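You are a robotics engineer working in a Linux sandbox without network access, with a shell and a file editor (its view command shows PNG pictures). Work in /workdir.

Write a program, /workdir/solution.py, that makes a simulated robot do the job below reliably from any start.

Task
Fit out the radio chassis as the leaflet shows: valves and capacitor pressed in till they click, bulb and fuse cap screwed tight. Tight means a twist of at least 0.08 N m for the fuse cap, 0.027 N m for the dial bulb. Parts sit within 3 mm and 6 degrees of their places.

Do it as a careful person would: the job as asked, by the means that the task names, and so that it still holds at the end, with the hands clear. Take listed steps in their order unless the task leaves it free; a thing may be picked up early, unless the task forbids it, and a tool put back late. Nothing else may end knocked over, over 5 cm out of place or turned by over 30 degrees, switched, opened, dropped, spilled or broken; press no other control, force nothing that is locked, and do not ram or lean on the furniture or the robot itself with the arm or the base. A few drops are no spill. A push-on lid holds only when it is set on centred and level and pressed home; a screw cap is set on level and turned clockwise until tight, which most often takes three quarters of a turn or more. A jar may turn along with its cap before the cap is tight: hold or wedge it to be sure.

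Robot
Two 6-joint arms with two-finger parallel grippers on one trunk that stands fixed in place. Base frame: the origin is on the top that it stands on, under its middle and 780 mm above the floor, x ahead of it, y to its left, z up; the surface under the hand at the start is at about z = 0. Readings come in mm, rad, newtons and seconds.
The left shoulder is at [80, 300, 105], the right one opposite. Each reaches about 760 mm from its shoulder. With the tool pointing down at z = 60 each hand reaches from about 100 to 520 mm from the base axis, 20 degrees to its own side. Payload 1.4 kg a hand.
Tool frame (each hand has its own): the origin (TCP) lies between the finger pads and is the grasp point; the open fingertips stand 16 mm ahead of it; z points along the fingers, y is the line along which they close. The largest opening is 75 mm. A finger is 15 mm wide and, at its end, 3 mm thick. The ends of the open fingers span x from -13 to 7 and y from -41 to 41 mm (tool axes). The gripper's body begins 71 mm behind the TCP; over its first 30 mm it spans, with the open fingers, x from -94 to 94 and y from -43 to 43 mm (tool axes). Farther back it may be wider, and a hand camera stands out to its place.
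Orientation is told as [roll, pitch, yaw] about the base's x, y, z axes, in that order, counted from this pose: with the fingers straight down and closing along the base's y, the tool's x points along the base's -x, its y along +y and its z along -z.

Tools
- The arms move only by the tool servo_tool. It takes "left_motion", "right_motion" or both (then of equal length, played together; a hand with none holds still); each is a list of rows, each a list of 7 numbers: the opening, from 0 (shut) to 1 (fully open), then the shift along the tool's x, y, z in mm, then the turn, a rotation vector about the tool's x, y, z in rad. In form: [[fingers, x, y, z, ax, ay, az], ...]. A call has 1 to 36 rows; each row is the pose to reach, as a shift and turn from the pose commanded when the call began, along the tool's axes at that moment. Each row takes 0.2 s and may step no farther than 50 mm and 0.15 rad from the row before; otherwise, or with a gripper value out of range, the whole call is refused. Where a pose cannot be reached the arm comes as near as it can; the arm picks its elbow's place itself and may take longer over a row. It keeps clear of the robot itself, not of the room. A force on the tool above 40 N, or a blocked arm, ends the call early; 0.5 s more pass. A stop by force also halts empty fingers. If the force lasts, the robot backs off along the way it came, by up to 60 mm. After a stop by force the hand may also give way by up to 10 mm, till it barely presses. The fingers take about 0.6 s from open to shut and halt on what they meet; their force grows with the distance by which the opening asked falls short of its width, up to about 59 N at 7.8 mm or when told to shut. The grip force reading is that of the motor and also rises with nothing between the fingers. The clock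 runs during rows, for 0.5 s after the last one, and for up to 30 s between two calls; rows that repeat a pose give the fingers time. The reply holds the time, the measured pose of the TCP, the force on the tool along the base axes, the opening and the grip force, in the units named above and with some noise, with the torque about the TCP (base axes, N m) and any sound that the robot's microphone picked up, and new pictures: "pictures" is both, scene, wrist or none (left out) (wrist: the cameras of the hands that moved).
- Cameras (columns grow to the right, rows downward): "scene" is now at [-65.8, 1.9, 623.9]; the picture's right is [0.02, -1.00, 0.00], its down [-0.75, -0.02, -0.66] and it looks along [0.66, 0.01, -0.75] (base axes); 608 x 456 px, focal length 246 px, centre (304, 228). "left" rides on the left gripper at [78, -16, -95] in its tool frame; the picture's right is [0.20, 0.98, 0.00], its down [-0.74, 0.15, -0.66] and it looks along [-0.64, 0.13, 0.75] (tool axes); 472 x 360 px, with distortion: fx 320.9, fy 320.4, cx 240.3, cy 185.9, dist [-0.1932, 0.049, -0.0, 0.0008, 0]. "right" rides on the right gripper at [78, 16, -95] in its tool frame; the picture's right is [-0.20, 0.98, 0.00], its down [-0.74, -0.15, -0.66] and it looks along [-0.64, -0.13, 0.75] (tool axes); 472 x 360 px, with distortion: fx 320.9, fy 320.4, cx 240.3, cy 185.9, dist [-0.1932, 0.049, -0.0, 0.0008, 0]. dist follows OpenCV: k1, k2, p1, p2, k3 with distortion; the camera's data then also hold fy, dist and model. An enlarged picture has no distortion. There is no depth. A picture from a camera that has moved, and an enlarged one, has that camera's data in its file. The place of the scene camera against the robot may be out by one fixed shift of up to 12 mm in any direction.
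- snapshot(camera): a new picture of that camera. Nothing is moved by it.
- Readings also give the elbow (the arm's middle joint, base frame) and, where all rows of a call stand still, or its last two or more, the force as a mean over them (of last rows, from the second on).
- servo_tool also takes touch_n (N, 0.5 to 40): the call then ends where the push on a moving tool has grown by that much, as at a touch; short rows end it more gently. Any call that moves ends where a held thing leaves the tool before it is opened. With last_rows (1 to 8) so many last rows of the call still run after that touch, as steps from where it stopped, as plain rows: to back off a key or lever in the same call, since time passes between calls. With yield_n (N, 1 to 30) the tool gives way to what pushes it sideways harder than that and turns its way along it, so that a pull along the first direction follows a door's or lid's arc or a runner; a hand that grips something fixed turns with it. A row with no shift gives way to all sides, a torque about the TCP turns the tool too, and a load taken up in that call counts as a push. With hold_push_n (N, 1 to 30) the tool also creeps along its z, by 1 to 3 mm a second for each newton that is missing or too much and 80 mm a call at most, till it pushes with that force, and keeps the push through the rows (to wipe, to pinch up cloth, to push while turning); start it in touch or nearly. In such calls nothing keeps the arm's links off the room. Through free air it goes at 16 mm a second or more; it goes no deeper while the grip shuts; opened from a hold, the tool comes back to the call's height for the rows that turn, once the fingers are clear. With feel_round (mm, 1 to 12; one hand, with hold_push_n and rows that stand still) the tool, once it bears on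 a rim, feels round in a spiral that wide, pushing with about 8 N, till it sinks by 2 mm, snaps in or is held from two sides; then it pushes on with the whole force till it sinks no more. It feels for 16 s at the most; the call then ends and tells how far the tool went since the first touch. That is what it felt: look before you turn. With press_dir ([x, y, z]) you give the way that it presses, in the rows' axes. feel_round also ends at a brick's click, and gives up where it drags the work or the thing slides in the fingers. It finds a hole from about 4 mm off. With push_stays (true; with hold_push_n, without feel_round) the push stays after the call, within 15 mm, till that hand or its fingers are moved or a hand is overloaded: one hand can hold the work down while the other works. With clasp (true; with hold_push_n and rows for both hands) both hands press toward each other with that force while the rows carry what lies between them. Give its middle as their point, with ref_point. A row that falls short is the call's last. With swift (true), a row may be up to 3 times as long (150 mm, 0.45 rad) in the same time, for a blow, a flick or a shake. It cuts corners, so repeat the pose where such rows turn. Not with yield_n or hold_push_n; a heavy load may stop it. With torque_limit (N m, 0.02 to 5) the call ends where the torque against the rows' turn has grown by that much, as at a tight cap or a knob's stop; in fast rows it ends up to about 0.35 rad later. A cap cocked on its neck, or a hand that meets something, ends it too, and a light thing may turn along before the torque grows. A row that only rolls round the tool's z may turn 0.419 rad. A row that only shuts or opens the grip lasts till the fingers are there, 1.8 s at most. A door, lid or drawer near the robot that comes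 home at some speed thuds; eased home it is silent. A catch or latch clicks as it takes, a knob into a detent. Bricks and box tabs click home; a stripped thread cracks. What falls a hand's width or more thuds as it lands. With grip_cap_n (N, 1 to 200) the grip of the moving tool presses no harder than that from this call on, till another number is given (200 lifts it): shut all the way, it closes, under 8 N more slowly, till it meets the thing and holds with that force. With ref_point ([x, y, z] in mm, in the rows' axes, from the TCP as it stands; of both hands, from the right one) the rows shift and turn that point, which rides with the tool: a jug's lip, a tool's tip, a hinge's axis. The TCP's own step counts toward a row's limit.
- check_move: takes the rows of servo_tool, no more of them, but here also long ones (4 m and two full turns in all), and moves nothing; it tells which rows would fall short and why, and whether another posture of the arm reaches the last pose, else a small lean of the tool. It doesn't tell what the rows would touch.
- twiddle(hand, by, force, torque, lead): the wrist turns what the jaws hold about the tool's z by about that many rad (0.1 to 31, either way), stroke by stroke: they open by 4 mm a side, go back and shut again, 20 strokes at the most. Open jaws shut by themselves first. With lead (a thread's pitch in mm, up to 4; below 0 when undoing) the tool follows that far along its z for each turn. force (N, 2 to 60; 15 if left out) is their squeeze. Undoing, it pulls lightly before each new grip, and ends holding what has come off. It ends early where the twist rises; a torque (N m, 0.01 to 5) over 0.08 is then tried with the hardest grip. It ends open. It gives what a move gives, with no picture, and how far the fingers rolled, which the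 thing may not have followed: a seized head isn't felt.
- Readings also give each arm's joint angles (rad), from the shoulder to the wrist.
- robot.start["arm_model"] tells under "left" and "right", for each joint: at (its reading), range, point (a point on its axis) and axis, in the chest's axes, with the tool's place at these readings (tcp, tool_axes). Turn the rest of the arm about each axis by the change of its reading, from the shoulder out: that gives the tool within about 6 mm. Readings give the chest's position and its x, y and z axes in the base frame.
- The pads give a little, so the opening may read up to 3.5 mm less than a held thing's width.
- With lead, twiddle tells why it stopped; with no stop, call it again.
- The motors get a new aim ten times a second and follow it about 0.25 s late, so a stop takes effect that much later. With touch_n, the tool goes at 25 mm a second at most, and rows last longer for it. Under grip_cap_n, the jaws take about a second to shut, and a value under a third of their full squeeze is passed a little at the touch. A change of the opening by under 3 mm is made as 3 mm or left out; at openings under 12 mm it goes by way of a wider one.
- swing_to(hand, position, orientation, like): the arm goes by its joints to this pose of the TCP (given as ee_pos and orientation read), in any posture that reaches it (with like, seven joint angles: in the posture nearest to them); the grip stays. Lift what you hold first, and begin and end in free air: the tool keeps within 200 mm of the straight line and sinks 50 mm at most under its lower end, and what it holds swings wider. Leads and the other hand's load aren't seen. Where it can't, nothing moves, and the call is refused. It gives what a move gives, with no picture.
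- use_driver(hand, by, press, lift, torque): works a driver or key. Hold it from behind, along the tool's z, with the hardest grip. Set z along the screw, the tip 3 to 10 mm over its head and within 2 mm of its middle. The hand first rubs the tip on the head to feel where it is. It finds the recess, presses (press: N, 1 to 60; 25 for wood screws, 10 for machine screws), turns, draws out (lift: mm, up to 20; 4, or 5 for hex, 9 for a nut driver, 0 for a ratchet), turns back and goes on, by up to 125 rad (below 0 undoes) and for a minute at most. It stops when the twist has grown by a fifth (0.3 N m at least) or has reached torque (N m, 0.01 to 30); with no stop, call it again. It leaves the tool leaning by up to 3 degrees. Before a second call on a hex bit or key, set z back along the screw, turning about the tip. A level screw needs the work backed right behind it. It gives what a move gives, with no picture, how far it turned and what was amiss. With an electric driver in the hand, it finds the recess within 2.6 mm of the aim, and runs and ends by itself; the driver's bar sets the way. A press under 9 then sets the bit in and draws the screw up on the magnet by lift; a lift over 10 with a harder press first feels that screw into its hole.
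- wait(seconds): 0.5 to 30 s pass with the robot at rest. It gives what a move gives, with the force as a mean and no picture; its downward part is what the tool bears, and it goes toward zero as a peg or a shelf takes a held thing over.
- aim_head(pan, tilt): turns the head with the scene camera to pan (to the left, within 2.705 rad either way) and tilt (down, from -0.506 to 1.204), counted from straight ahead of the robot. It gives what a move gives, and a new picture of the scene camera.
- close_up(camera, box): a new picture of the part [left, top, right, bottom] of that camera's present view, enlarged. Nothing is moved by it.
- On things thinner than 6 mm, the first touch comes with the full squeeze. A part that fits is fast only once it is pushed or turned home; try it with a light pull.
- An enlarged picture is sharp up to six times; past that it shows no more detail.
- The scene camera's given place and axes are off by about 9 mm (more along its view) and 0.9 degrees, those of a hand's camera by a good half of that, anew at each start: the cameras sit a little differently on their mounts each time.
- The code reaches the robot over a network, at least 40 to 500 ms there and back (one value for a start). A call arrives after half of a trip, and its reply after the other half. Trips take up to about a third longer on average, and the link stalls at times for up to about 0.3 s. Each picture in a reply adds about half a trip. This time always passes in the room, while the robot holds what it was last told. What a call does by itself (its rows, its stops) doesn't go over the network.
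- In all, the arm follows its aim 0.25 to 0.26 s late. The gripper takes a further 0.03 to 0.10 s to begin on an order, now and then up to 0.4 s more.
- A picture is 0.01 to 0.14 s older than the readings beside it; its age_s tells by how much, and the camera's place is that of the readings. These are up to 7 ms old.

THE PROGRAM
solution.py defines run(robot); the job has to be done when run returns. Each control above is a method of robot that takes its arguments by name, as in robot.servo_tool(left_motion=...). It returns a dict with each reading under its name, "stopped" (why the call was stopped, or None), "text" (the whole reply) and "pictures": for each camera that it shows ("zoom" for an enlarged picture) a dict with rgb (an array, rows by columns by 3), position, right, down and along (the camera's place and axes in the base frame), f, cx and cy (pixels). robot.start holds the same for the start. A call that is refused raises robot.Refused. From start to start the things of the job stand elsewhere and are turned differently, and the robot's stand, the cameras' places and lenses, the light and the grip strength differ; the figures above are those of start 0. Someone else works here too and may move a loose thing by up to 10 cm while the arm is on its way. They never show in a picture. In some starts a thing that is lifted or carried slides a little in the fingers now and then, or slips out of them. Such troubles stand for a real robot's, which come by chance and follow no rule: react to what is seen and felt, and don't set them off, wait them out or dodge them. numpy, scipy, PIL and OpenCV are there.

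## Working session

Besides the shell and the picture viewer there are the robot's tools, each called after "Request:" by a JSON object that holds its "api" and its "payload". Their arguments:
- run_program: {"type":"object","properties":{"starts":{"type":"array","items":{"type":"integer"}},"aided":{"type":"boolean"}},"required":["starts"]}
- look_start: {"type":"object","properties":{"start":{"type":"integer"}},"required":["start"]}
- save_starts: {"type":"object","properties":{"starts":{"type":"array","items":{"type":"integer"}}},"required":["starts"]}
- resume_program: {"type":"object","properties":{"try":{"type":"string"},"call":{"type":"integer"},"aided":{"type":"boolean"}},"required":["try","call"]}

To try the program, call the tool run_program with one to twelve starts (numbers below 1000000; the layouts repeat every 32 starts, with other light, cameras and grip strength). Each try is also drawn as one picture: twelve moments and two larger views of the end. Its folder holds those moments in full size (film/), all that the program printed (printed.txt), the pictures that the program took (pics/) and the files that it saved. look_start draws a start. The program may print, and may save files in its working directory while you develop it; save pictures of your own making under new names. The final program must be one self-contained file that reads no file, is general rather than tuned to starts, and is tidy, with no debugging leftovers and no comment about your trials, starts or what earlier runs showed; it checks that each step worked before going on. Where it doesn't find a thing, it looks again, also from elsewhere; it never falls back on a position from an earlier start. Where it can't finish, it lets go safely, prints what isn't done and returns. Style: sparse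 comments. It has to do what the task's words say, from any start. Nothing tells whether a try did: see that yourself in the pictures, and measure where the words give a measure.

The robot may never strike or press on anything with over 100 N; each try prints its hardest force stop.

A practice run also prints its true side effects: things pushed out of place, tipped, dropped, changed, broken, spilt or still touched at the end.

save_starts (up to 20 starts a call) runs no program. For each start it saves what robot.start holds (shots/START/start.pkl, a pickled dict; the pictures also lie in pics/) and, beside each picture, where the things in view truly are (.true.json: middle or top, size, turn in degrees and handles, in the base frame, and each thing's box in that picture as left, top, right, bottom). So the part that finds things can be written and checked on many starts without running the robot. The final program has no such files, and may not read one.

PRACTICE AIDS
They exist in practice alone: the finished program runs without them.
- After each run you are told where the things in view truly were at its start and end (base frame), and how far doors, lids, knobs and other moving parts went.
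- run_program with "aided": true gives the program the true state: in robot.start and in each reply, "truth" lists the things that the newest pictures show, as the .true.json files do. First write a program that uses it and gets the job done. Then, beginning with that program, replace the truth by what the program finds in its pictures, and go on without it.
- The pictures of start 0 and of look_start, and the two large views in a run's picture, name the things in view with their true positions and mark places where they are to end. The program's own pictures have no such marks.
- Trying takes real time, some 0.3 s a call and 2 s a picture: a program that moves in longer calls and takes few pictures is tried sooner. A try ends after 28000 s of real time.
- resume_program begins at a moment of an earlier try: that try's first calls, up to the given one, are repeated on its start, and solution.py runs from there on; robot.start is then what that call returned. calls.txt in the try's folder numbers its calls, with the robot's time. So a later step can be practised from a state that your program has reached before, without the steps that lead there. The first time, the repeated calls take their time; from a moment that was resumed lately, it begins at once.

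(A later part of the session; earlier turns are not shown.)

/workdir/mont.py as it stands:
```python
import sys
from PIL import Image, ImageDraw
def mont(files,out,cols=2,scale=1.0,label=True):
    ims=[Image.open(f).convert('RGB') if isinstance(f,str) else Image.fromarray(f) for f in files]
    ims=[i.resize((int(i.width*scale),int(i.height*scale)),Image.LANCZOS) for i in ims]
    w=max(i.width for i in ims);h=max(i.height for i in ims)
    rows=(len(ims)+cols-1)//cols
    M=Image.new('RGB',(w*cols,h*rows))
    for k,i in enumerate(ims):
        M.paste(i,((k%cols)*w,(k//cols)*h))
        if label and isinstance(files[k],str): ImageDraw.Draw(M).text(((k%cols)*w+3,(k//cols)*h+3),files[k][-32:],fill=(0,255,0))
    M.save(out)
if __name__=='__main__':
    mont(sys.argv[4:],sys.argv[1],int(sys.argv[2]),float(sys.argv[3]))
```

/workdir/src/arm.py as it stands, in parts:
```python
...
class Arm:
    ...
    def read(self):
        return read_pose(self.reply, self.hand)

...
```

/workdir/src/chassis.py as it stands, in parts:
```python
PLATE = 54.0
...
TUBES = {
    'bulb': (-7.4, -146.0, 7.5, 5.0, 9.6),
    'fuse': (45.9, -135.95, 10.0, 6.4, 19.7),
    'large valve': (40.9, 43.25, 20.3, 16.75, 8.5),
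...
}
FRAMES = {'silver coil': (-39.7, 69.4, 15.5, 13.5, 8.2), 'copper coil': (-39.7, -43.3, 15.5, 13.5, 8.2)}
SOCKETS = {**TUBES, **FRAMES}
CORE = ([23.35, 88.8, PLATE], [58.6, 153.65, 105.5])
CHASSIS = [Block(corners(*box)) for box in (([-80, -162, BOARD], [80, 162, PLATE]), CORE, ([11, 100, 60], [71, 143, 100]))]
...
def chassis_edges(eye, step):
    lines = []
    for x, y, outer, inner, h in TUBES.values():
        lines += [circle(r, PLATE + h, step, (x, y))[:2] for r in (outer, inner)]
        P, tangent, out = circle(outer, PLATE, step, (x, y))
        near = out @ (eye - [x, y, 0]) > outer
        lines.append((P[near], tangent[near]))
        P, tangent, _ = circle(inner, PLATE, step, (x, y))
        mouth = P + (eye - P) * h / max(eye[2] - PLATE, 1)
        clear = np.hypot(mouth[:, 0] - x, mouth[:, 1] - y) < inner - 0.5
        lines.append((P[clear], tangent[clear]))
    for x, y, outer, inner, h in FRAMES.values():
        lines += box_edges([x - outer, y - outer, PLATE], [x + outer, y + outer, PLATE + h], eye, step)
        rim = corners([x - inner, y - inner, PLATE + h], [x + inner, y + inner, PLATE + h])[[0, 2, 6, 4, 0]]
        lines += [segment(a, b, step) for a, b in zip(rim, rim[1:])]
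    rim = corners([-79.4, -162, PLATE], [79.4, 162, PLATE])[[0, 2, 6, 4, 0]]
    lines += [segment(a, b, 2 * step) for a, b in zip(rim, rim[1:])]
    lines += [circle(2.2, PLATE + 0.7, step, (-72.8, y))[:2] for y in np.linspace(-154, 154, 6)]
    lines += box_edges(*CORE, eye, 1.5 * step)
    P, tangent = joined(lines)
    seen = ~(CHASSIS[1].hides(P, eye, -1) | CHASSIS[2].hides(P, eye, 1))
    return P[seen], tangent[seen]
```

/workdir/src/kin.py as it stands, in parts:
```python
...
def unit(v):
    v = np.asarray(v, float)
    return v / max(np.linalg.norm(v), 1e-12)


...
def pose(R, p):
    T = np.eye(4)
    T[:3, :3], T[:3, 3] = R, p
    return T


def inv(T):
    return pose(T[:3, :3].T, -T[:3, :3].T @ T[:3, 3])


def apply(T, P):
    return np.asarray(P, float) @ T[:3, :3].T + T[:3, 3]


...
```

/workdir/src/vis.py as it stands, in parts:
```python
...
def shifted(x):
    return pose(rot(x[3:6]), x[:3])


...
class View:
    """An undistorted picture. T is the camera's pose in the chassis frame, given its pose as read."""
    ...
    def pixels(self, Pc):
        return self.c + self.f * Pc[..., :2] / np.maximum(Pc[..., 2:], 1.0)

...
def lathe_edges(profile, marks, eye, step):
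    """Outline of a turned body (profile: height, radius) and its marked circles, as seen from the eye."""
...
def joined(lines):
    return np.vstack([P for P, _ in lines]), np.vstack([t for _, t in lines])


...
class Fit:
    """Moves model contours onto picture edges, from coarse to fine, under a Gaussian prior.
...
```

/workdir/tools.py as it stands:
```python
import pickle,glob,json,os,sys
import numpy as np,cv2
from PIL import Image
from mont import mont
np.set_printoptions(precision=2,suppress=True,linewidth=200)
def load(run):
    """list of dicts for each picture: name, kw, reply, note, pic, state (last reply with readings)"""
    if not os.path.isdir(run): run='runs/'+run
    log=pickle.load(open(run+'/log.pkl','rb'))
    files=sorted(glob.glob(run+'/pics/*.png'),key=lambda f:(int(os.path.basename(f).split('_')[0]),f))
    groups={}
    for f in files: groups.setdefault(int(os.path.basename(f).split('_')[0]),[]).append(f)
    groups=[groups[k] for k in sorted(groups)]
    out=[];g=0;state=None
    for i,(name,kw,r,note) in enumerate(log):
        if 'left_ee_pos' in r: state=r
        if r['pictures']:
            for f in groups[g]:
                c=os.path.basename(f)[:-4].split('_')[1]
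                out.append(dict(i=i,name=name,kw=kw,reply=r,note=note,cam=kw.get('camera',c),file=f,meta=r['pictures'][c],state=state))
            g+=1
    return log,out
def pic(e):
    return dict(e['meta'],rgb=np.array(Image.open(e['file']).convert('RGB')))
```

Request:
{"api": "run_program", "payload": {"starts": [0,9,4], "aided": true}}

```text
start 0: the program ran to its end; ended at 323 s after 216 calls; force stops 0; side effects: none; picture: runs/006_start0/film.png
truly, at the start (base frame, mm): radio chassis middle [384.0, 20.0, 59.0], turned -90.0 degrees; screening can middle [390.0, 235.0, 44.0], turned -90.0 degrees; screening can middle [236.0, 249.0, 16.0], turned -88.0 degrees; screening can middle [359.0, -183.0, 44.0], turned -180.0 degrees; copper coil middle [283.0, -234.0, 37.0], turned -113.0 degrees; fuse cartridge middle [276.0, -110.0, 27.0], turned -15.0 degrees; small valve middle [259.0, 99.0, 11.0], turned 172.0 degrees; small valve middle [469.0, 380.0, 20.0], turned -137.0 degrees; small valve middle [496.0, 314.0, 20.0], turned 17.0 degrees; large valve middle [465.0, 235.0, 55.0], turned -90.0 degrees; red valve middle [465.0, -195.0, 49.0], turned -90.0 degrees; blue capacitor middle [397.0, -426.0, 15.0], turned 45.0 degrees; fuse cap middle [375.0, -305.0, 24.0], turned 109.0 degrees; dial bulb middle [416.0, -210.0, 17.0], turned 121.0 degrees; rechargeable battery middle [300.0, -440.0, 25.0], turned -71.0 degrees; number wheel middle [505.0, -470.0, 52.0], turned to 0.0 degrees (shut 0.0, open 270.0)
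truly, at the end (base frame, mm): radio chassis middle [384.0, 20.0, 59.0], turned -90.0 degrees; screening can middle [390.0, 235.0, 44.0], turned -90.0 degrees; screening can middle [236.0, 249.0, 16.0], turned -88.0 degrees; screening can middle [359.0, -183.0, 44.0], turned -180.0 degrees; silver coil middle [228.0, 437.0, 13.0], turned -37.0 degrees; copper coil middle [283.0, -234.0, 37.0], turned -113.0 degrees; fuse cartridge middle [276.0, -110.0, 27.0], turned -15.0 degrees; small valve middle [259.0, 99.0, 11.0], turned 172.0 degrees; small valve middle [469.0, 380.0, 20.0], turned -137.0 degrees; small valve middle [496.0, 314.0, 20.0], turned 17.0 degrees; large valve middle [465.0, 235.0, 55.0], turned -90.0 degrees; red valve middle [465.0, -195.0, 49.0], turned -90.0 degrees; blue capacitor middle [397.0, -426.0, 15.0], turned 45.0 degrees; fuse cap middle [375.0, -305.0, 24.0], turned 109.0 degrees; dial bulb middle [416.0, -210.0, 17.0], turned 121.0 degrees; rechargeable battery middle [300.0, -440.0, 25.0], turned -71.0 degrees
truly, parts that move: number wheel turns from 0 (shut) to 270 (open) degrees: 0 at the start, 0 to 0 on the way, 0 at the end
scene 0.8867274862203082 [-3.63 10.64 -4.16  0.   -0.   -0.  ]
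left 0.76 1001 [11.59  1.53  8.41  1.92 -0.81  2.91]
left 0.74 1069 [3.71 2.11 1.03 0.69 0.32 0.11]
left 0.74 1016 [ 0.22  1.3  -0.    0.17 -0.07  0.16]
left 0.77 919 [ 2.36 -0.9  -0.98 -0.03 -0.15 -0.23]
left 0.81 872 [-0.05 -0.39 -0.73 -0.09 -0.21  0.16]
left 0.82 789 [ 0.03 -0.85 -0.49 -0.08 -0.01  0.11]
[ 8.8  -0.65 -2.15] [ 0.23 -0.11 -0.19 -0.23 -0.62  0.38  2.16 -0.01 -2.66] [ 2.22 -0.47  8.87]
right 0.75 1031 [  6.56   1.35 -13.47  -3.14  -2.92   1.01]
right 0.74 1053 [ 0.98 -3.49 -3.59  0.29 -0.2  -0.17]
right 0.67 1054 [-0.95  2.42  2.59  0.12 -0.13 -0.16]
right 0.76 1000 [-0.39 -1.09 -1.51 -0.11 -0.07  0.2 ]
right 0.78 851 [-0.66 -1.39 -0.49  0.04  0.13 -0.25]
right 0.8 943 [-0.59 -1.97 -1.32 -0.15 -0.08 -0.02]
[-7.28  1.1   1.68] [-0.13 -0.08  0.08  0.42 -1.26  0.15 -2.26  1.84  2.96] [ -5.99   2.38 -10.12]
unreachable left [ 45.24 329.65 135.65]
unreachable left [-177.47  374.32  131.45]

start 9: the program ran to its end; ended at 317 s after 218 calls; force stops 0; side effects: none; picture: runs/006_start9/film.png
truly, at the start (base frame, mm): radio chassis middle [384.0, -30.0, 59.0], turned -90.0 degrees; screening can middle [366.0, 171.0, 44.0], turned 151.0 degrees; screening can middle [292.0, 212.0, 44.0], turned 168.0 degrees; screening can middle [402.0, -228.0, 44.0], turned -117.0 degrees; silver coil middle [447.0, 289.0, 37.0], turned 161.0 degrees; copper coil middle [556.0, -318.0, 13.0], turned -178.0 degrees; fuse cartridge middle [260.0, -169.0, 18.0], turned -18.0 degrees; small valve middle [279.0, 157.0, 20.0], turned -61.0 degrees; small valve middle [226.0, 356.0, 11.0], turned -105.0 degrees; small valve middle [257.0, 293.0, 11.0], turned -174.0 degrees; large valve middle [465.0, 185.0, 55.0], turned -90.0 degrees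; red valve middle [465.0, -245.0, 49.0], turned -90.0 degrees; blue capacitor middle [416.0, -304.0, 24.0], turned 5.0 degrees; fuse cap middle [306.0, -434.0, 13.0], turned -178.0 degrees; dial bulb middle [450.0, -381.0, 17.0], turned 123.0 degrees; number wheel middle [505.0, -520.0, 52.0], turned to 0.0 degrees (shut 0.0, open 270.0)
truly, at the end (base frame, mm): radio chassis middle [384.0, -30.0, 59.0], turned -90.0 degrees; screening can middle [366.0, 171.0, 44.0], turned 151.0 degrees; screening can middle [292.0, 212.0, 44.0], turned 168.0 degrees; screening can middle [402.0, -228.0, 44.0], turned -117.0 degrees; silver coil middle [447.0, 289.0, 37.0], turned 161.0 degrees; copper coil middle [556.0, -318.0, 13.0], turned -178.0 degrees; fuse cartridge middle [260.0, -169.0, 18.0], turned -18.0 degrees; small valve middle [279.0, 157.0, 20.0], turned -61.0 degrees; small valve middle [226.0, 356.0, 11.0], turned -105.0 degrees; small valve middle [257.0, 293.0, 11.0], turned -174.0 degrees; large valve middle [465.0, 185.0, 55.0], turned -90.0 degrees; red valve middle [465.0, -245.0, 49.0], turned -90.0 degrees; blue capacitor middle [416.0, -304.0, 24.0], turned 5.0 degrees; fuse cap middle [306.0, -434.0, 13.0], turned -178.0 degrees; dial bulb middle [450.0, -381.0, 17.0], turned 123.0 degrees; rechargeable battery middle [300.0, -490.0, 25.0], turned -71.0 degrees
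truly, parts that move: number wheel turns from 0 (shut) to 270 (open) degrees: 0 at the start, 0 to 0 on the way, 0 at the end
scene 0.8803612073924391 [ 7.02  1.74 14.48 -0.01 -0.01  0.01]
left 0.74 997 [-2.27  0.35  7.34 -0.28  0.24  3.09]
left 0.73 1059 [ 1.19  2.1   3.61 -0.04  0.1   0.13]
left 0.64 1052 [-0.59  0.88  0.52  0.2  -0.06  0.13]
left 0.74 971 [ 2.31 -0.72 -0.48 -0.02 -0.15 -0.29]
left 0.78 861 [-0.06 -0.64 -0.19 -0.1  -0.09  0.16]
left 0.8 819 [ 0.68 -0.52  0.07  0.04  0.03  0.11]
[ 3.86 -3.13 -1.57] [ 0.11 -0.03 -0.42  0.2  -0.68 -0.1   1.12  2.29 -1.48] [-5.97 -1.43  5.9 ]
right 0.75 1035 [  7.02   2.69 -11.52  -0.77  -1.25   0.79]
right 0.74 1068 [ 3.54 -0.98  0.98  0.1  -0.26 -0.13]
right 0.65 1048 [-1.49  2.07  1.7   0.03  0.09 -0.02]
right 0.75 961 [-0.42 -0.25 -0.64  0.09 -0.02  0.28]
right 0.76 896 [-0.15 -0.49 -0.55  0.07  0.17 -0.26]
right 0.8 855 [-0.15 -1.66 -0.69 -0.14  0.07 -0.15]
[-1.01  0.49  0.23] [-0.24 -0.18 -0.14 -0.1  -0.41 -0.21 -0.35 -0.01  1.25] [ 2.6   1.92 -9.22]
unreachable left [-193.47  351.47  130.25]

start 4: the program ran to its end; ended at 324 s after 219 calls; force stops 0; side effects: none; picture: runs/006_start4/film.png
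truly, at the start (base frame, mm): radio chassis middle [384.0, -80.0, 59.0], turned -90.0 degrees; screening can middle [390.0, 135.0, 44.0], turned -90.0 degrees; screening can middle [426.0, 291.0, 44.0], turned -146.0 degrees; screening can middle [360.0, -290.0, 44.0], turned 10.0 degrees; silver coil middle [372.0, 324.0, 28.0], turned 115.0 degrees; copper coil middle [218.0, -377.0, 28.0], turned -49.0 degrees; fuse cartridge middle [297.0, -289.0, 27.0], turned 116.0 degrees; small valve middle [253.0, 115.0, 15.0], turned -172.0 degrees; small valve middle [257.0, 252.0, 16.0], turned 142.0 degrees; small valve middle [281.0, 344.0, 11.0], turned -180.0 degrees; large valve middle [463.0, 115.0, 28.0], turned -77.0 degrees; red valve middle [465.0, -295.0, 49.0], turned -90.0 degrees; blue capacitor middle [475.0, -376.0, 24.0], turned 134.0 degrees; radio board middle [390.0, -80.0, 9.0], turned -90.0 degrees; rechargeable battery middle [300.0, -540.0, 25.0], turned -71.0 degrees; radio leaflet middle [605.0, -80.0, 133.0], turned -90.0 degrees
truly, at the end (base frame, mm): radio chassis middle [384.0, -80.0, 59.0], turned -90.0 degrees; screening can middle [390.0, 135.0, 44.0], turned -90.0 degrees; screening can middle [426.0, 291.0, 44.0], turned -146.0 degrees; screening can middle [360.0, -290.0, 44.0], turned 10.0 degrees; silver coil middle [372.0, 324.0, 28.0], turned 115.0 degrees; copper coil middle [218.0, -377.0, 28.0], turned -49.0 degrees; fuse cartridge middle [297.0, -289.0, 27.0], turned 116.0 degrees; small valve middle [253.0, 115.0, 15.0], turned -172.0 degrees; small valve middle [257.0, 252.0, 16.0], turned 142.0 degrees; small valve middle [281.0, 344.0, 11.0], turned -180.0 degrees; large valve middle [463.0, 115.0, 28.0], turned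 -77.0 degrees; red valve middle [465.0, -295.0, 49.0], turned -90.0 degrees; blue capacitor middle [475.0, -376.0, 24.0], turned 134.0 degrees; fuse cap middle [294.0, -487.0, 15.0], turned 19.0 degrees; dial bulb middle [267.0, -443.0, 11.0], turned 162.0 degrees; rechargeable battery middle [300.0, -540.0, 25.0], turned -71.0 degrees
truly, parts that move: number wheel turns from 0 (shut) to 270 (open) degrees: 0 at the start, 0 to 0 on the way, 0 at the end
scene 0.8950088751747916 [-3.68 11.57  3.25  0.   -0.02 -0.  ]
left 0.61 1060 [10.58  1.9   5.96  1.88  0.01  3.16]
left 0.61 1043 [ 1.45 -0.95  0.02  0.24  0.33 -0.02]
left 0.57 1042 [ 0.71  2.46 -1.07  0.14  0.02  0.18]
left 0.62 1023 [ 3.56 -0.75 -0.79 -0.08 -0.21 -0.24]
left 0.68 844 [ 2.   -1.5  -0.61 -0.02 -0.22  0.2 ]
left 0.68 892 [-0.07 -1.68  0.13 -0.09 -0.05  0.11]
[ 9.87 -1.55 -0.79] [ 0.38 -0.34 -0.3  -0.18 -0.28  0.06  2.14  0.44 -1.87] [ 3.57 -2.15  4.06]
right 0.77 1042 [ 0.6   0.02 -0.79  3.32 -3.22  1.5 ]
right 0.77 1085 [ 1.23  0.97  1.44 -0.04  0.12 -0.3 ]
right 0.73 1028 [-0.07  1.59  0.64  0.2   0.31  0.06]
right 0.79 896 [-0.68 -2.13 -1.9  -0.2  -0.09  0.55]
right 0.78 921 [ 1.37 -0.91 -0.97  0.04  0.38 -0.26]
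right 0.84 771 [-0.49 -1.16  0.59 -0.1  -0.02 -0.28]
[13.9  -3.03  0.44] [-0.12 -0.01  0.43 -0.2  -0.11  0.11  3.68  0.66  3.27] [ 3.19 -4.64  0.8 ]
```

```bash
cd /workdir; ls -la --time-style=full-iso runs/006*/solution.py runs/006*/log.pkl
```

```text
-rw-r--r-- 1 agent agent 844932 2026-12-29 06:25:41.905789844 +0000 runs/006_start0/log.pkl
-rw-r--r-- 1 agent agent  27688 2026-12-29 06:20:53.401034694 +0000 runs/006_start0/solution.py
-rw-r--r-- 1 agent agent 857643 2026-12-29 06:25:40.301789916 +0000 runs/006_start4/log.pkl
-rw-r--r-- 1 agent agent  27688 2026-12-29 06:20:53.563627052 +0000 runs/006_start4/solution.py
-rw-r--r-- 1 agent agent 854426 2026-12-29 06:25:43.713789762 +0000 runs/006_start9/log.pkl
-rw-r--r-- 1 agent agent  27688 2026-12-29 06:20:53.961179179 +0000 runs/006_start9/solution.py
```

```bash
cd /workdir; cat > show_parts.py <<'E'
from tools import *
def parts(run):
    log,P=load(run);D=pickle.load(open('runs/'+run+'/data.pkl','rb'))
    out={}
    for k,o in enumerate(D['things']):
        out.setdefault(o['name'],[]).append((o,[e for e in P if e['note']=='part%d'%k]))
    return out,P,D
if __name__=='__main__':
    A,P,D=parts('006_start0');B,_,_=parts('006_start9');C,_,_=parts('006_start4')
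    def crop(e):
        im=pic(e)['rgb'];h,w=im.shape[:2];s=min(h,w);im=im[(h-s)//2:(h+s)//2,(w-s)//2:(w+s)//2];return cv2.resize(im,(330,330),interpolation=cv2.INTER_AREA)
    fs=[]
    for S,n,k in ((A,'small valve',0),(A,'large valve',0),(C,'large valve',0),(A,'red valve',0),(A,'blue capacitor',0),(C,'dial bulb',0),(B,'dial bulb',0),(A,'fuse cartridge',0),(B,'fuse cap',0),(A,'screening can',1)):
        es=S[n][k][1];fs+=[crop(e) for e in (es+es)[:3]] 
    mont(fs,'tmp/a.png',6,1)
    mont([e['file'] for e in P if e['note']=='fingers'][:8]+[e['file'] for e in P if e['note']=='fingers_scene'][:4],'tmp/b.png',4,.8)
E
python3 show_parts.py
```

```text
(no output)
```

View /workdir/tmp/a.png

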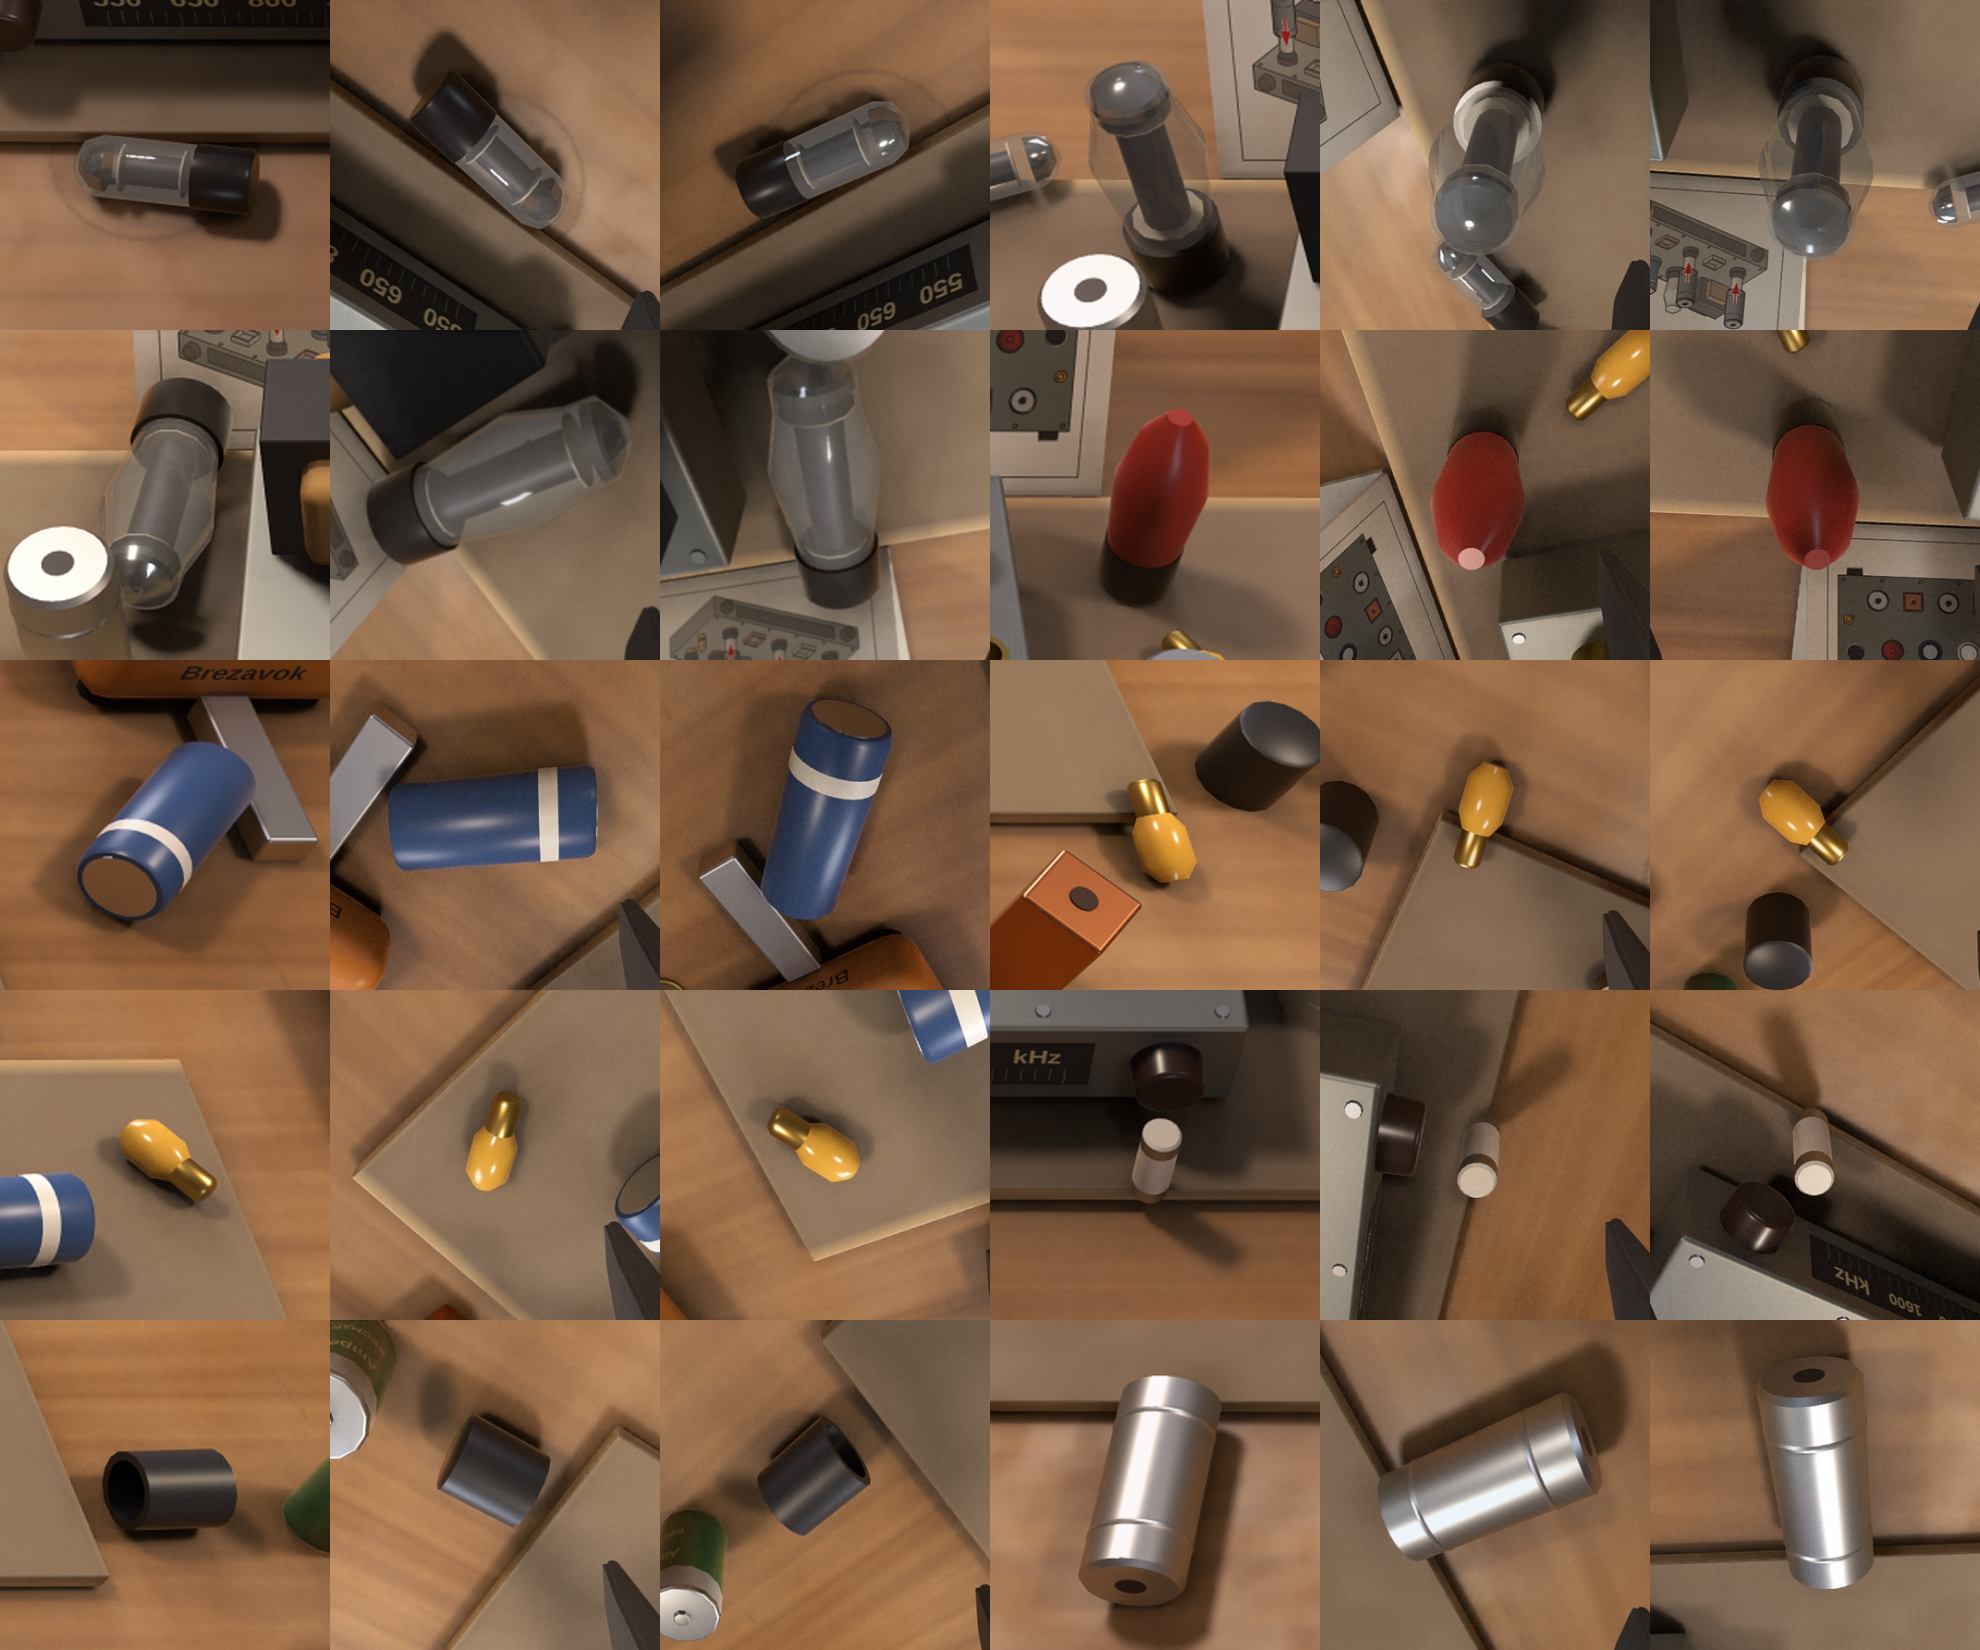

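View /workdir/tmp/b.png

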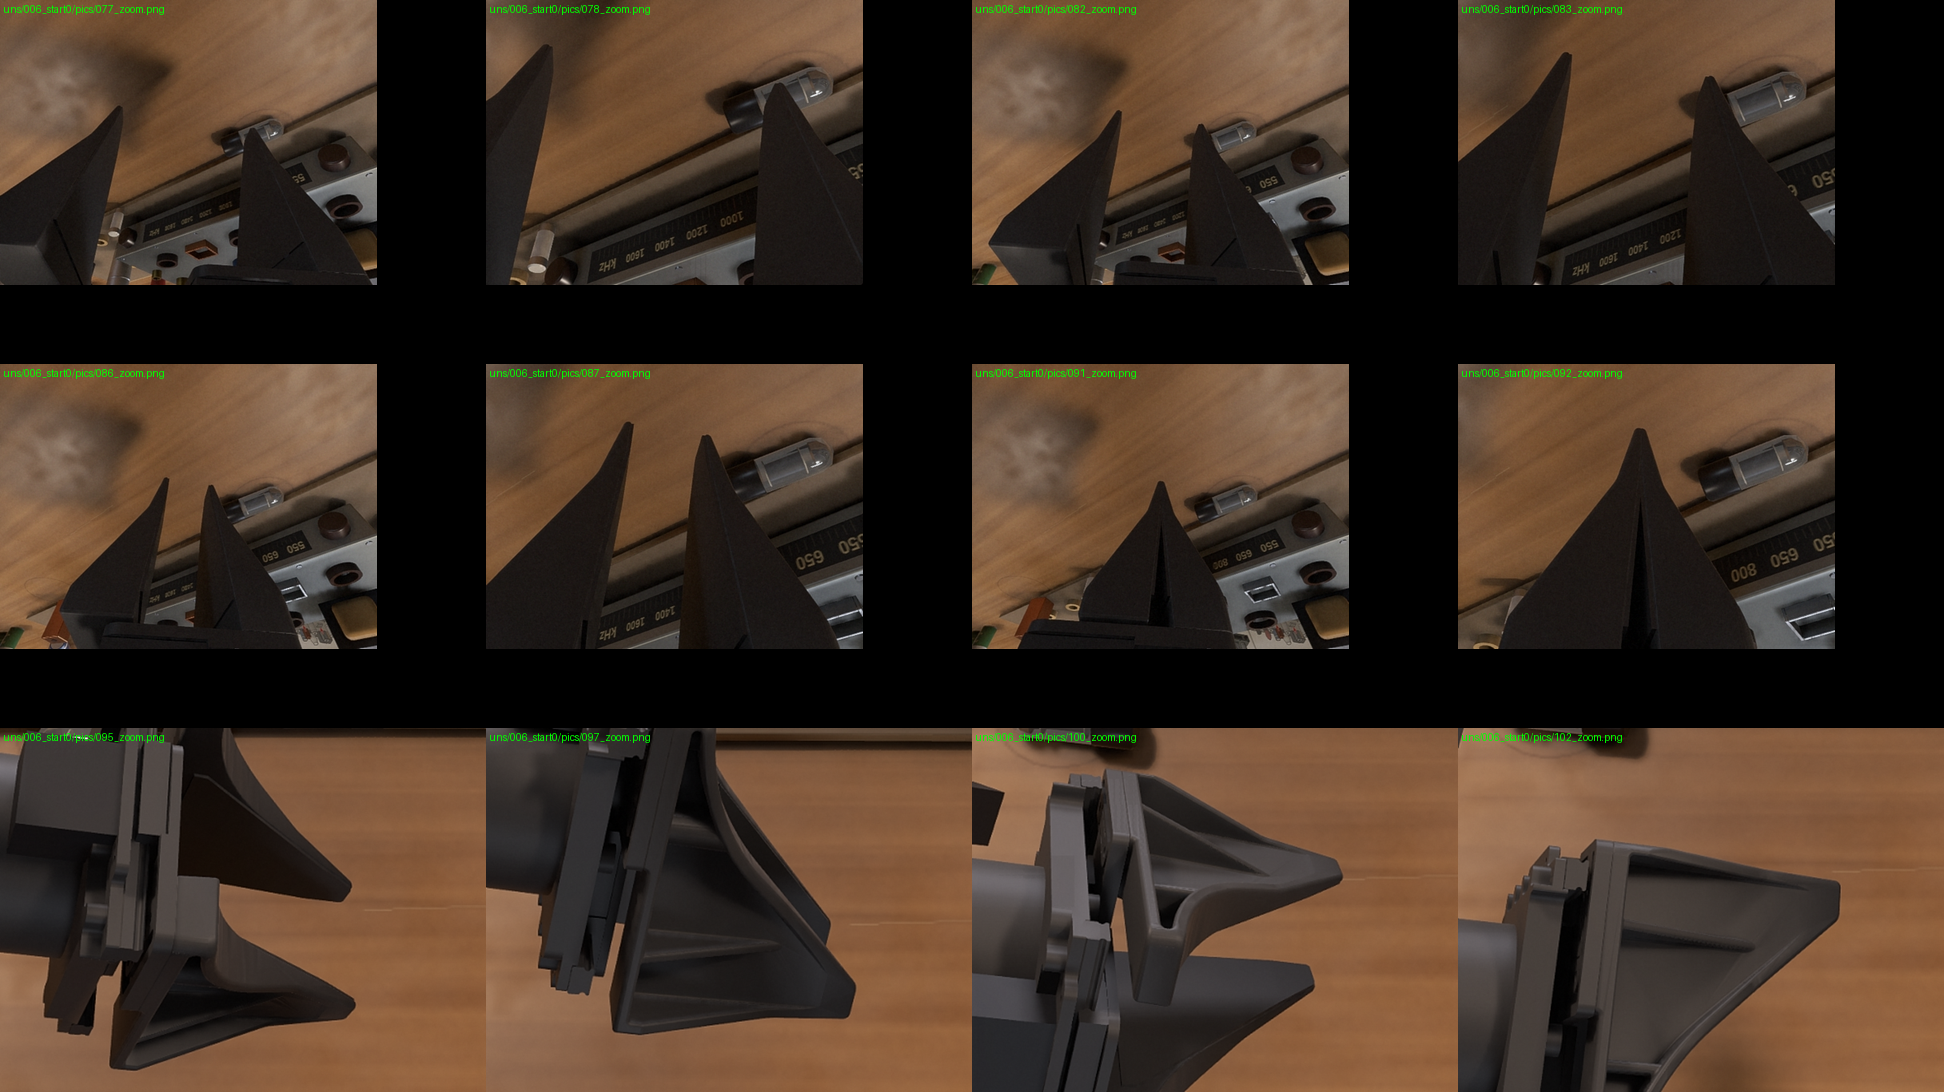

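```bash
cd /workdir; python3 - <<'E'
import re
s=open('src/chassis.py').read()
s=s.replace("(-7.4, -146.0, 7.5, 5.0, 9.6)","(-7.55, -146.0, 7.45, 5.0, 9.6)").replace("(45.9, -135.95","(45.7, -135.95").replace("(40.9,","(40.65,").replace("(-39.7,","(-39.8,").replace("13.5, 8.2)","13.4, 8.45)").replace("[23.35, 88.8, PLATE], [58.6, 153.65","[23.2, 88.85, PLATE], [58.4, 153.7").replace("79.4","79.2").replace("PLATE + 0.7, step, (-72.8","PLATE + 1.1, step, (-73.2")
open('src/chassis.py','w').write(s)
E
cat > cal_parts.py <<'E'
for f in ('kin','vis','chassis'): exec(open('src/%s.py'%f).read())
from show_parts import *
# profile (z,r), marked vertex indices
PR={'small valve':([(0,0),(0,10.8),(20,10.8),(20.1,10.3),(52,10.3),(58,8),(62,3),(62,0)],[1,2]),
'large valve':([(0,0),(0,16.3),(18,16.3),(18.1,14.5),(50,19.5),(58,19.3),(74,13.5),(82,13),(91,4),(91,0)],[1,2]),
'red valve':([(0,0),(0,13.2),(17,13.2),(17.1,12.6),(40,16),(55,14.5),(72,9),(79,3.5),(79,0)],[1,2,7]),
'blue capacitor':([(0,0),(0,14.7),(50,14.7),(56,14.7),(66,14.7),(68,12.5),(68,0)],[1,2,3,5]),
'dial bulb':([(0,0),(0,4.6),(12,4.6),(18,8),(26,8),(32,5.5),(34,2.5),(34,0)],[1,2]),
'fuse cartridge':([(0,0),(0,6),(6,6),(30,6),(35.3,6),(36,5.3),(36,0)],[1,2,3,5]),
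'fuse cap':([(0,0),(0,10.5),(0,13.5),(30,13.5),(30,0)],[1,2,3]),
'screening can':([(0,0),(0,16.7),(12,16.8),(54,16.8),(67,16.7),(70,14.5),(70,4.5),(70,0)],[1,2,3,4,5,6])}
def frame(p,a):
    a=unit(a);x=unit(np.cross([0.01,1,0.02] if abs(a[2])>.7 else [0,0,1],a));return pose(np.c_[x,np.cross(a,x),a],p)
def instances(name):
    out=[]
    for run in RUNS:
        A,P,D=DATA[run];VT={i:T for i,T,_ in D['views']}
        for o,es in A.get(name,[]):
            vs=[]
            for e in es:
                v=View(pic(e));v.T=VT.get(e['i'],D['Tc']);vs.append(v)
            out.append((run,o,vs,apply(D['W'],o['centre'])-[.5,0,0]))
    return out
RUNS=['006_start0','006_start9','006_start4','005_start2'];DATA={r:parts(r) for r in RUNS}
def mk(prof,marks): return lambda eye,step: joined(lathe_edges(prof,[prof[m][0] for m in marks],eye,step))
def fit_inst(vs,T0,con,widths,L):
    c=pose(np.eye(3),[0,0,L/2]);n=len(vs)
    def place(x):
        T=T0@c@shifted(np.r_[x[:5],0])@inv(c)
        return [inv(v.T@shifted(np.r_[x[2+3*k:5+3*k],0,0,0] if k else np.zeros(6)))@T for k,v in enumerate(vs)]
    f=Fit([(v,con) for v in vs],place,lambda x:x/np.r_[3,3,3,.1,.1,[2]*(3*n-3)],np.zeros(2+3*n),widths,1.5)
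    f.T=T0@c@shifted(np.r_[f.x[:5],0])@inv(c);f.rel=place(f.x);return f
def rect(v,Trel,L,S=5):
    eye=inv(Trel)[:3,3];side=unit([-eye[1],eye[0],0]);z,r=np.meshgrid(np.arange(-4,L+4,1/S),np.arange(-24,24,1/S))
    P=r[...,None]*side+z[...,None]*[0,0,1];im=cv2.remap(v.rgb,v.pixels(apply(Trel,P)).astype(np.float32),None,cv2.INTER_CUBIC)
    im=np.clip(im*1.35,0,255).astype(np.uint8)
    for k in range(0,int(L)+1,10): cv2.line(im,((k+4)*S,0),((k+4)*S,10),(255,255,255))
    return im
if __name__=='__main__':
  ims=[];res={}
  for name,(prof,marks) in PR.items():
    L=prof[-1][0];con=mk(prof,marks);fits=[]
    for run,o,vs,c in instances(name)[:8]:
        y=np.radians(o['yaw']);cz=np.cos(np.radians(o['tilt']))
        axes=[[0,0,1]] if o['tilt']<20 else [[s*np.sin(y),-s*np.cos(y),cz] for s in (1,-1)]
        f=max((fit_inst(vs,frame(c-unit(a)*L/2,a),con,[3,2,1.5,1,.7],L) for a in axes),key=lambda f:f.score)
        print(name,run[-6:],round(f.score,2),apply(f.T,[0,0,L/2])-c,np.degrees(np.arccos(f.T[2,2])).round(1),o['tilt'],f.x[5:])
        fits.append((vs,f))
    c=[(f.score*np.hypot(*unit(inv(T)[:3,3]-[0,0,L/2])[:2])**3*(1.2 if k==0 else 1),v,T) for vs,f in fits for k,(v,T) in enumerate(zip(vs,f.rel))]
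    for _,v,T in sorted(c,key=lambda c:-c[0])[:2]:
        im=rect(v,T,L);cv2.polylines(im,[np.array([[(z+4)*5,(24+r)*5] for z,r in prof]).round().astype(np.int32)],False,(0,255,0));ims.append(im)
    res[name]=[(f.T,f.rel) for vs,f in fits]
  pickle.dump(res,open('tmp/pfit.pkl','wb'))
  mont(ims,'tmp/a.png',4,1)
E
export OMP_NUM_THREADS=1; time python3 cal_parts.py
```

```text
small valve start0 0.68 [-1.42  0.27 -1.48] 90.2 91 [ 0.29  1.34  1.37 -0.18  0.9  -0.04 -1.17  1.61  0.6 ]
small valve start0 0.62 [-0.35  1.01 -2.02] 91.4 91 [-0.81  3.12 -0.51  1.9   1.71 -0.14]
small valve start0 0.67 [-0.69  0.58 -1.25] 91.1 91 [-1.28  2.95 -0.74  0.28  2.51 -0.05  0.89  0.82  0.6 ]
small valve start9 0.62 [-1.    0.76 -2.62] 91.3 92 [ 1.03  2.08 -0.33  0.14  0.52 -0.34 -1.32  0.19  1.78]
small valve start9 0.22 [-3.38 -1.06  2.44] 78.0 91 [ 3.19 -1.18 -0.47 -0.91 -1.79  0.41]
small valve start9 0.56 [-0.57  1.1  -2.45] 95.2 91 [ 0.79  2.67 -1.38  0.47  0.92  0.79 -0.85 -0.35  1.71]
small valve start4 0.25 [-2.91  0.4  -0.85] 90.2 103 [ 0.68  1.58  0.58 -1.4   2.02  1.6   0.06  0.38  1.09]
small valve start4 0.17 [ 2.28 -2.42 -3.23] 79.9 79 [-0.61  0.92 -0.18 -1.37 -0.33 -1.19 -0.47 -0.83  0.01]
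large valve start0 0.51 [-0.02  0.65 -0.97] 0.4 0 [-0.7   1.85  0.86  0.68  2.98 -0.65  0.82  0.48  0.88]
large valve start9 0.52 [ 0.89  1.02 -1.94] 0.7 0 [-0.35  2.85 -0.19  1.29  2.34 -1.41  0.3  -0.61  0.69]
large valve start4 0.24 [-0.25  1.34 -4.44] 97.4 87 [ 2.18 -0.99  1.    1.21 -2.96 -2.18  0.19 -0.1   0.29]
large valve start2 0.41 [ 1.73 -0.03 -2.3 ] 0.9 0 [-1.57  1.47 -1.77 -0.13  1.9  -0.06  1.33  0.85  0.95]
red valve start0 0.48 [ 1.58 -1.62 -3.05] 0.8 0 [-0.63  0.82 -1.63 -0.11  0.68 -0.46  0.89  1.15  0.68]
red valve start9 0.44 [ 1.1  -1.69 -2.72] 0.6 0 [-0.76  1.99 -0.63  0.93  2.02  0.16  1.71  1.15 -0.07]
red valve start4 0.47 [ 1.07 -1.27 -2.55] 0.5 0 [-0.58 -0.01 -0.29  2.08  0.59 -0.34  1.9  -1.3  -0.45]
red valve start2 0.18 [-1.94  1.95 -0.04] 84.1 87 [-0.38 -1.16 -0.6   0.84 -1.41 -0.17 -0.32  1.    0.27]
blue capacitor start0 0.78 [-1.7   0.31  0.08] 89.1 90 [ 1.58  1.07  0.08  0.32  0.48  0.76 -0.49  1.65  0.82]
blue capacitor start9 0.79 [-0.38 -1.74 -0.97] 88.0 90 [ 0.96  2.34  1.97  1.67  1.82  0.3   1.    0.67 -0.25]
blue capacitor start4 0.79 [-0.22 -1.35 -1.2 ] 88.9 90 [ 2.44  2.07  1.29  3.35  0.49 -0.38  1.17 -1.61  0.87]
blue capacitor start2 0.51 [-2.28  0.31 -3.68] 87.9 90 [ 0.83 -1.05 -0.93  4.31 -0.28 -0.09  0.85 -2.37  0.4 ]
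dial bulb start0 0.64 [-0.43 -0.48 -2.17] 89.6 90 [ 0.85  0.54  0.38  1.21  0.51  0.35 -0.22  0.68  0.5 ]
dial bulb start9 0.73 [-0.88 -0.9  -0.95] 88.4 90 [0.13 1.99 0.3  2.07 1.93 0.39 0.94 0.61 0.28]
dial bulb start4 0.3 [-1.99  0.62 -1.48] 119.9 110 [-0.    0.03  0.09 -1.87 -0.05  0.37  0.16  1.74 -0.  ]
dial bulb start2 0.15 [0.42 0.48 1.93] 88.7 90 [-0.34  0.74  0.23  1.25 -0.14  0.1   1.06 -0.15  0.33]
fuse cartridge start0 0.6 [-2.27 -0.13  0.82] 0.3 0 [ 3.19  2.12  2.12  2.63 -0.32  1.67 -0.73 -0.19  1.51]
fuse cartridge start9 0.6 [-2.42  0.25  1.72] 0.2 0 [ 2.84  1.9   2.15  1.83 -0.1   1.31 -1.37  0.34  1.76]
fuse cartridge start4 0.59 [-2.37  0.63  1.27] 0.4 0 [ 2.81  2.28  2.34  3.19  0.11  1.9   0.04 -0.61  1.44]
fuse cartridge start2 0.4 [-0.52  0.81 -2.11] 3.1 0 [ 0.69  2.04  0.75  3.1   0.35  0.5   1.34 -1.72  0.74]
fuse cap start0 0.87 [ 0.89 -1.99 -4.13] 0.7 0 [-1.77 -0.66 -1.88 -0.67  1.28 -0.4   1.25  2.04 -0.18]
fuse cap start9 0.83 [ 0.59 -3.18 -3.32] 88.5 89 [-2.29  1.45 -0.14  1.5   3.05 -0.25  3.76  0.44 -1.63]
fuse cap start4 0.88 [ 0.45 -2.64 -3.7 ] 0.9 0 [ 0.7   1.62  0.95  3.27  0.42 -0.27  2.46 -2.03 -1.34]
fuse cap start2 0.66 [-3.12 -2.42 -4.96] 1.4 0 [-0.36  0.5  -0.66  0.64  0.62 -0.71  1.35  0.36 -0.92]
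screening can start0 0.66 [-1.87  0.24  0.33] 0.3 0 [-0.39  1.55 -0.55  0.29  1.93  0.57 -0.71  2.11  0.78]
screening can start0 0.63 [-1.33  0.74 -0.68] 90.6 90 [-0.25  1.95 -0.07 -0.87  1.48 -0.47 -0.98  1.53  1.13]
screening can start0 0.61 [-1.18 -0.37 -0.3 ] 0.3 0 [ 2.6   1.8   1.91  1.26  0.34  0.45 -0.5   0.81  1.02]
screening can start9 0.64 [-1.64  0.47  0.3 ] 0.2 0 [ 0.79  1.33 -0.16  0.43  1.24 -0.16 -1.73  1.57  0.87]
screening can start9 0.63 [-1.6   0.55  0.22] 0.3 0 [ 0.7   1.53  0.05  0.12  1.12 -0.47 -1.68  1.85  0.4 ]
screening can start9 0.63 [-1.2  -0.53 -0.11] 0.2 0 [ 1.78  2.24  1.63  1.64  1.14  0.65 -0.14  1.06 -0.06]
screening can start4 0.59 [-1.19  0.76 -0.25] 0.2 0 [ 0.11  1.46  0.13 -0.66  1.46  0.14 -1.6   1.35  2.02]
screening can start4 0.62 [-1.2   0.95 -0.11] 0.6 0 [ 0.23  1.49 -0.1   0.68  2.18  0.86 -0.94  1.55  0.53]
real	0m14.581s
user	0m13.788s
sys	0m0.603s
```

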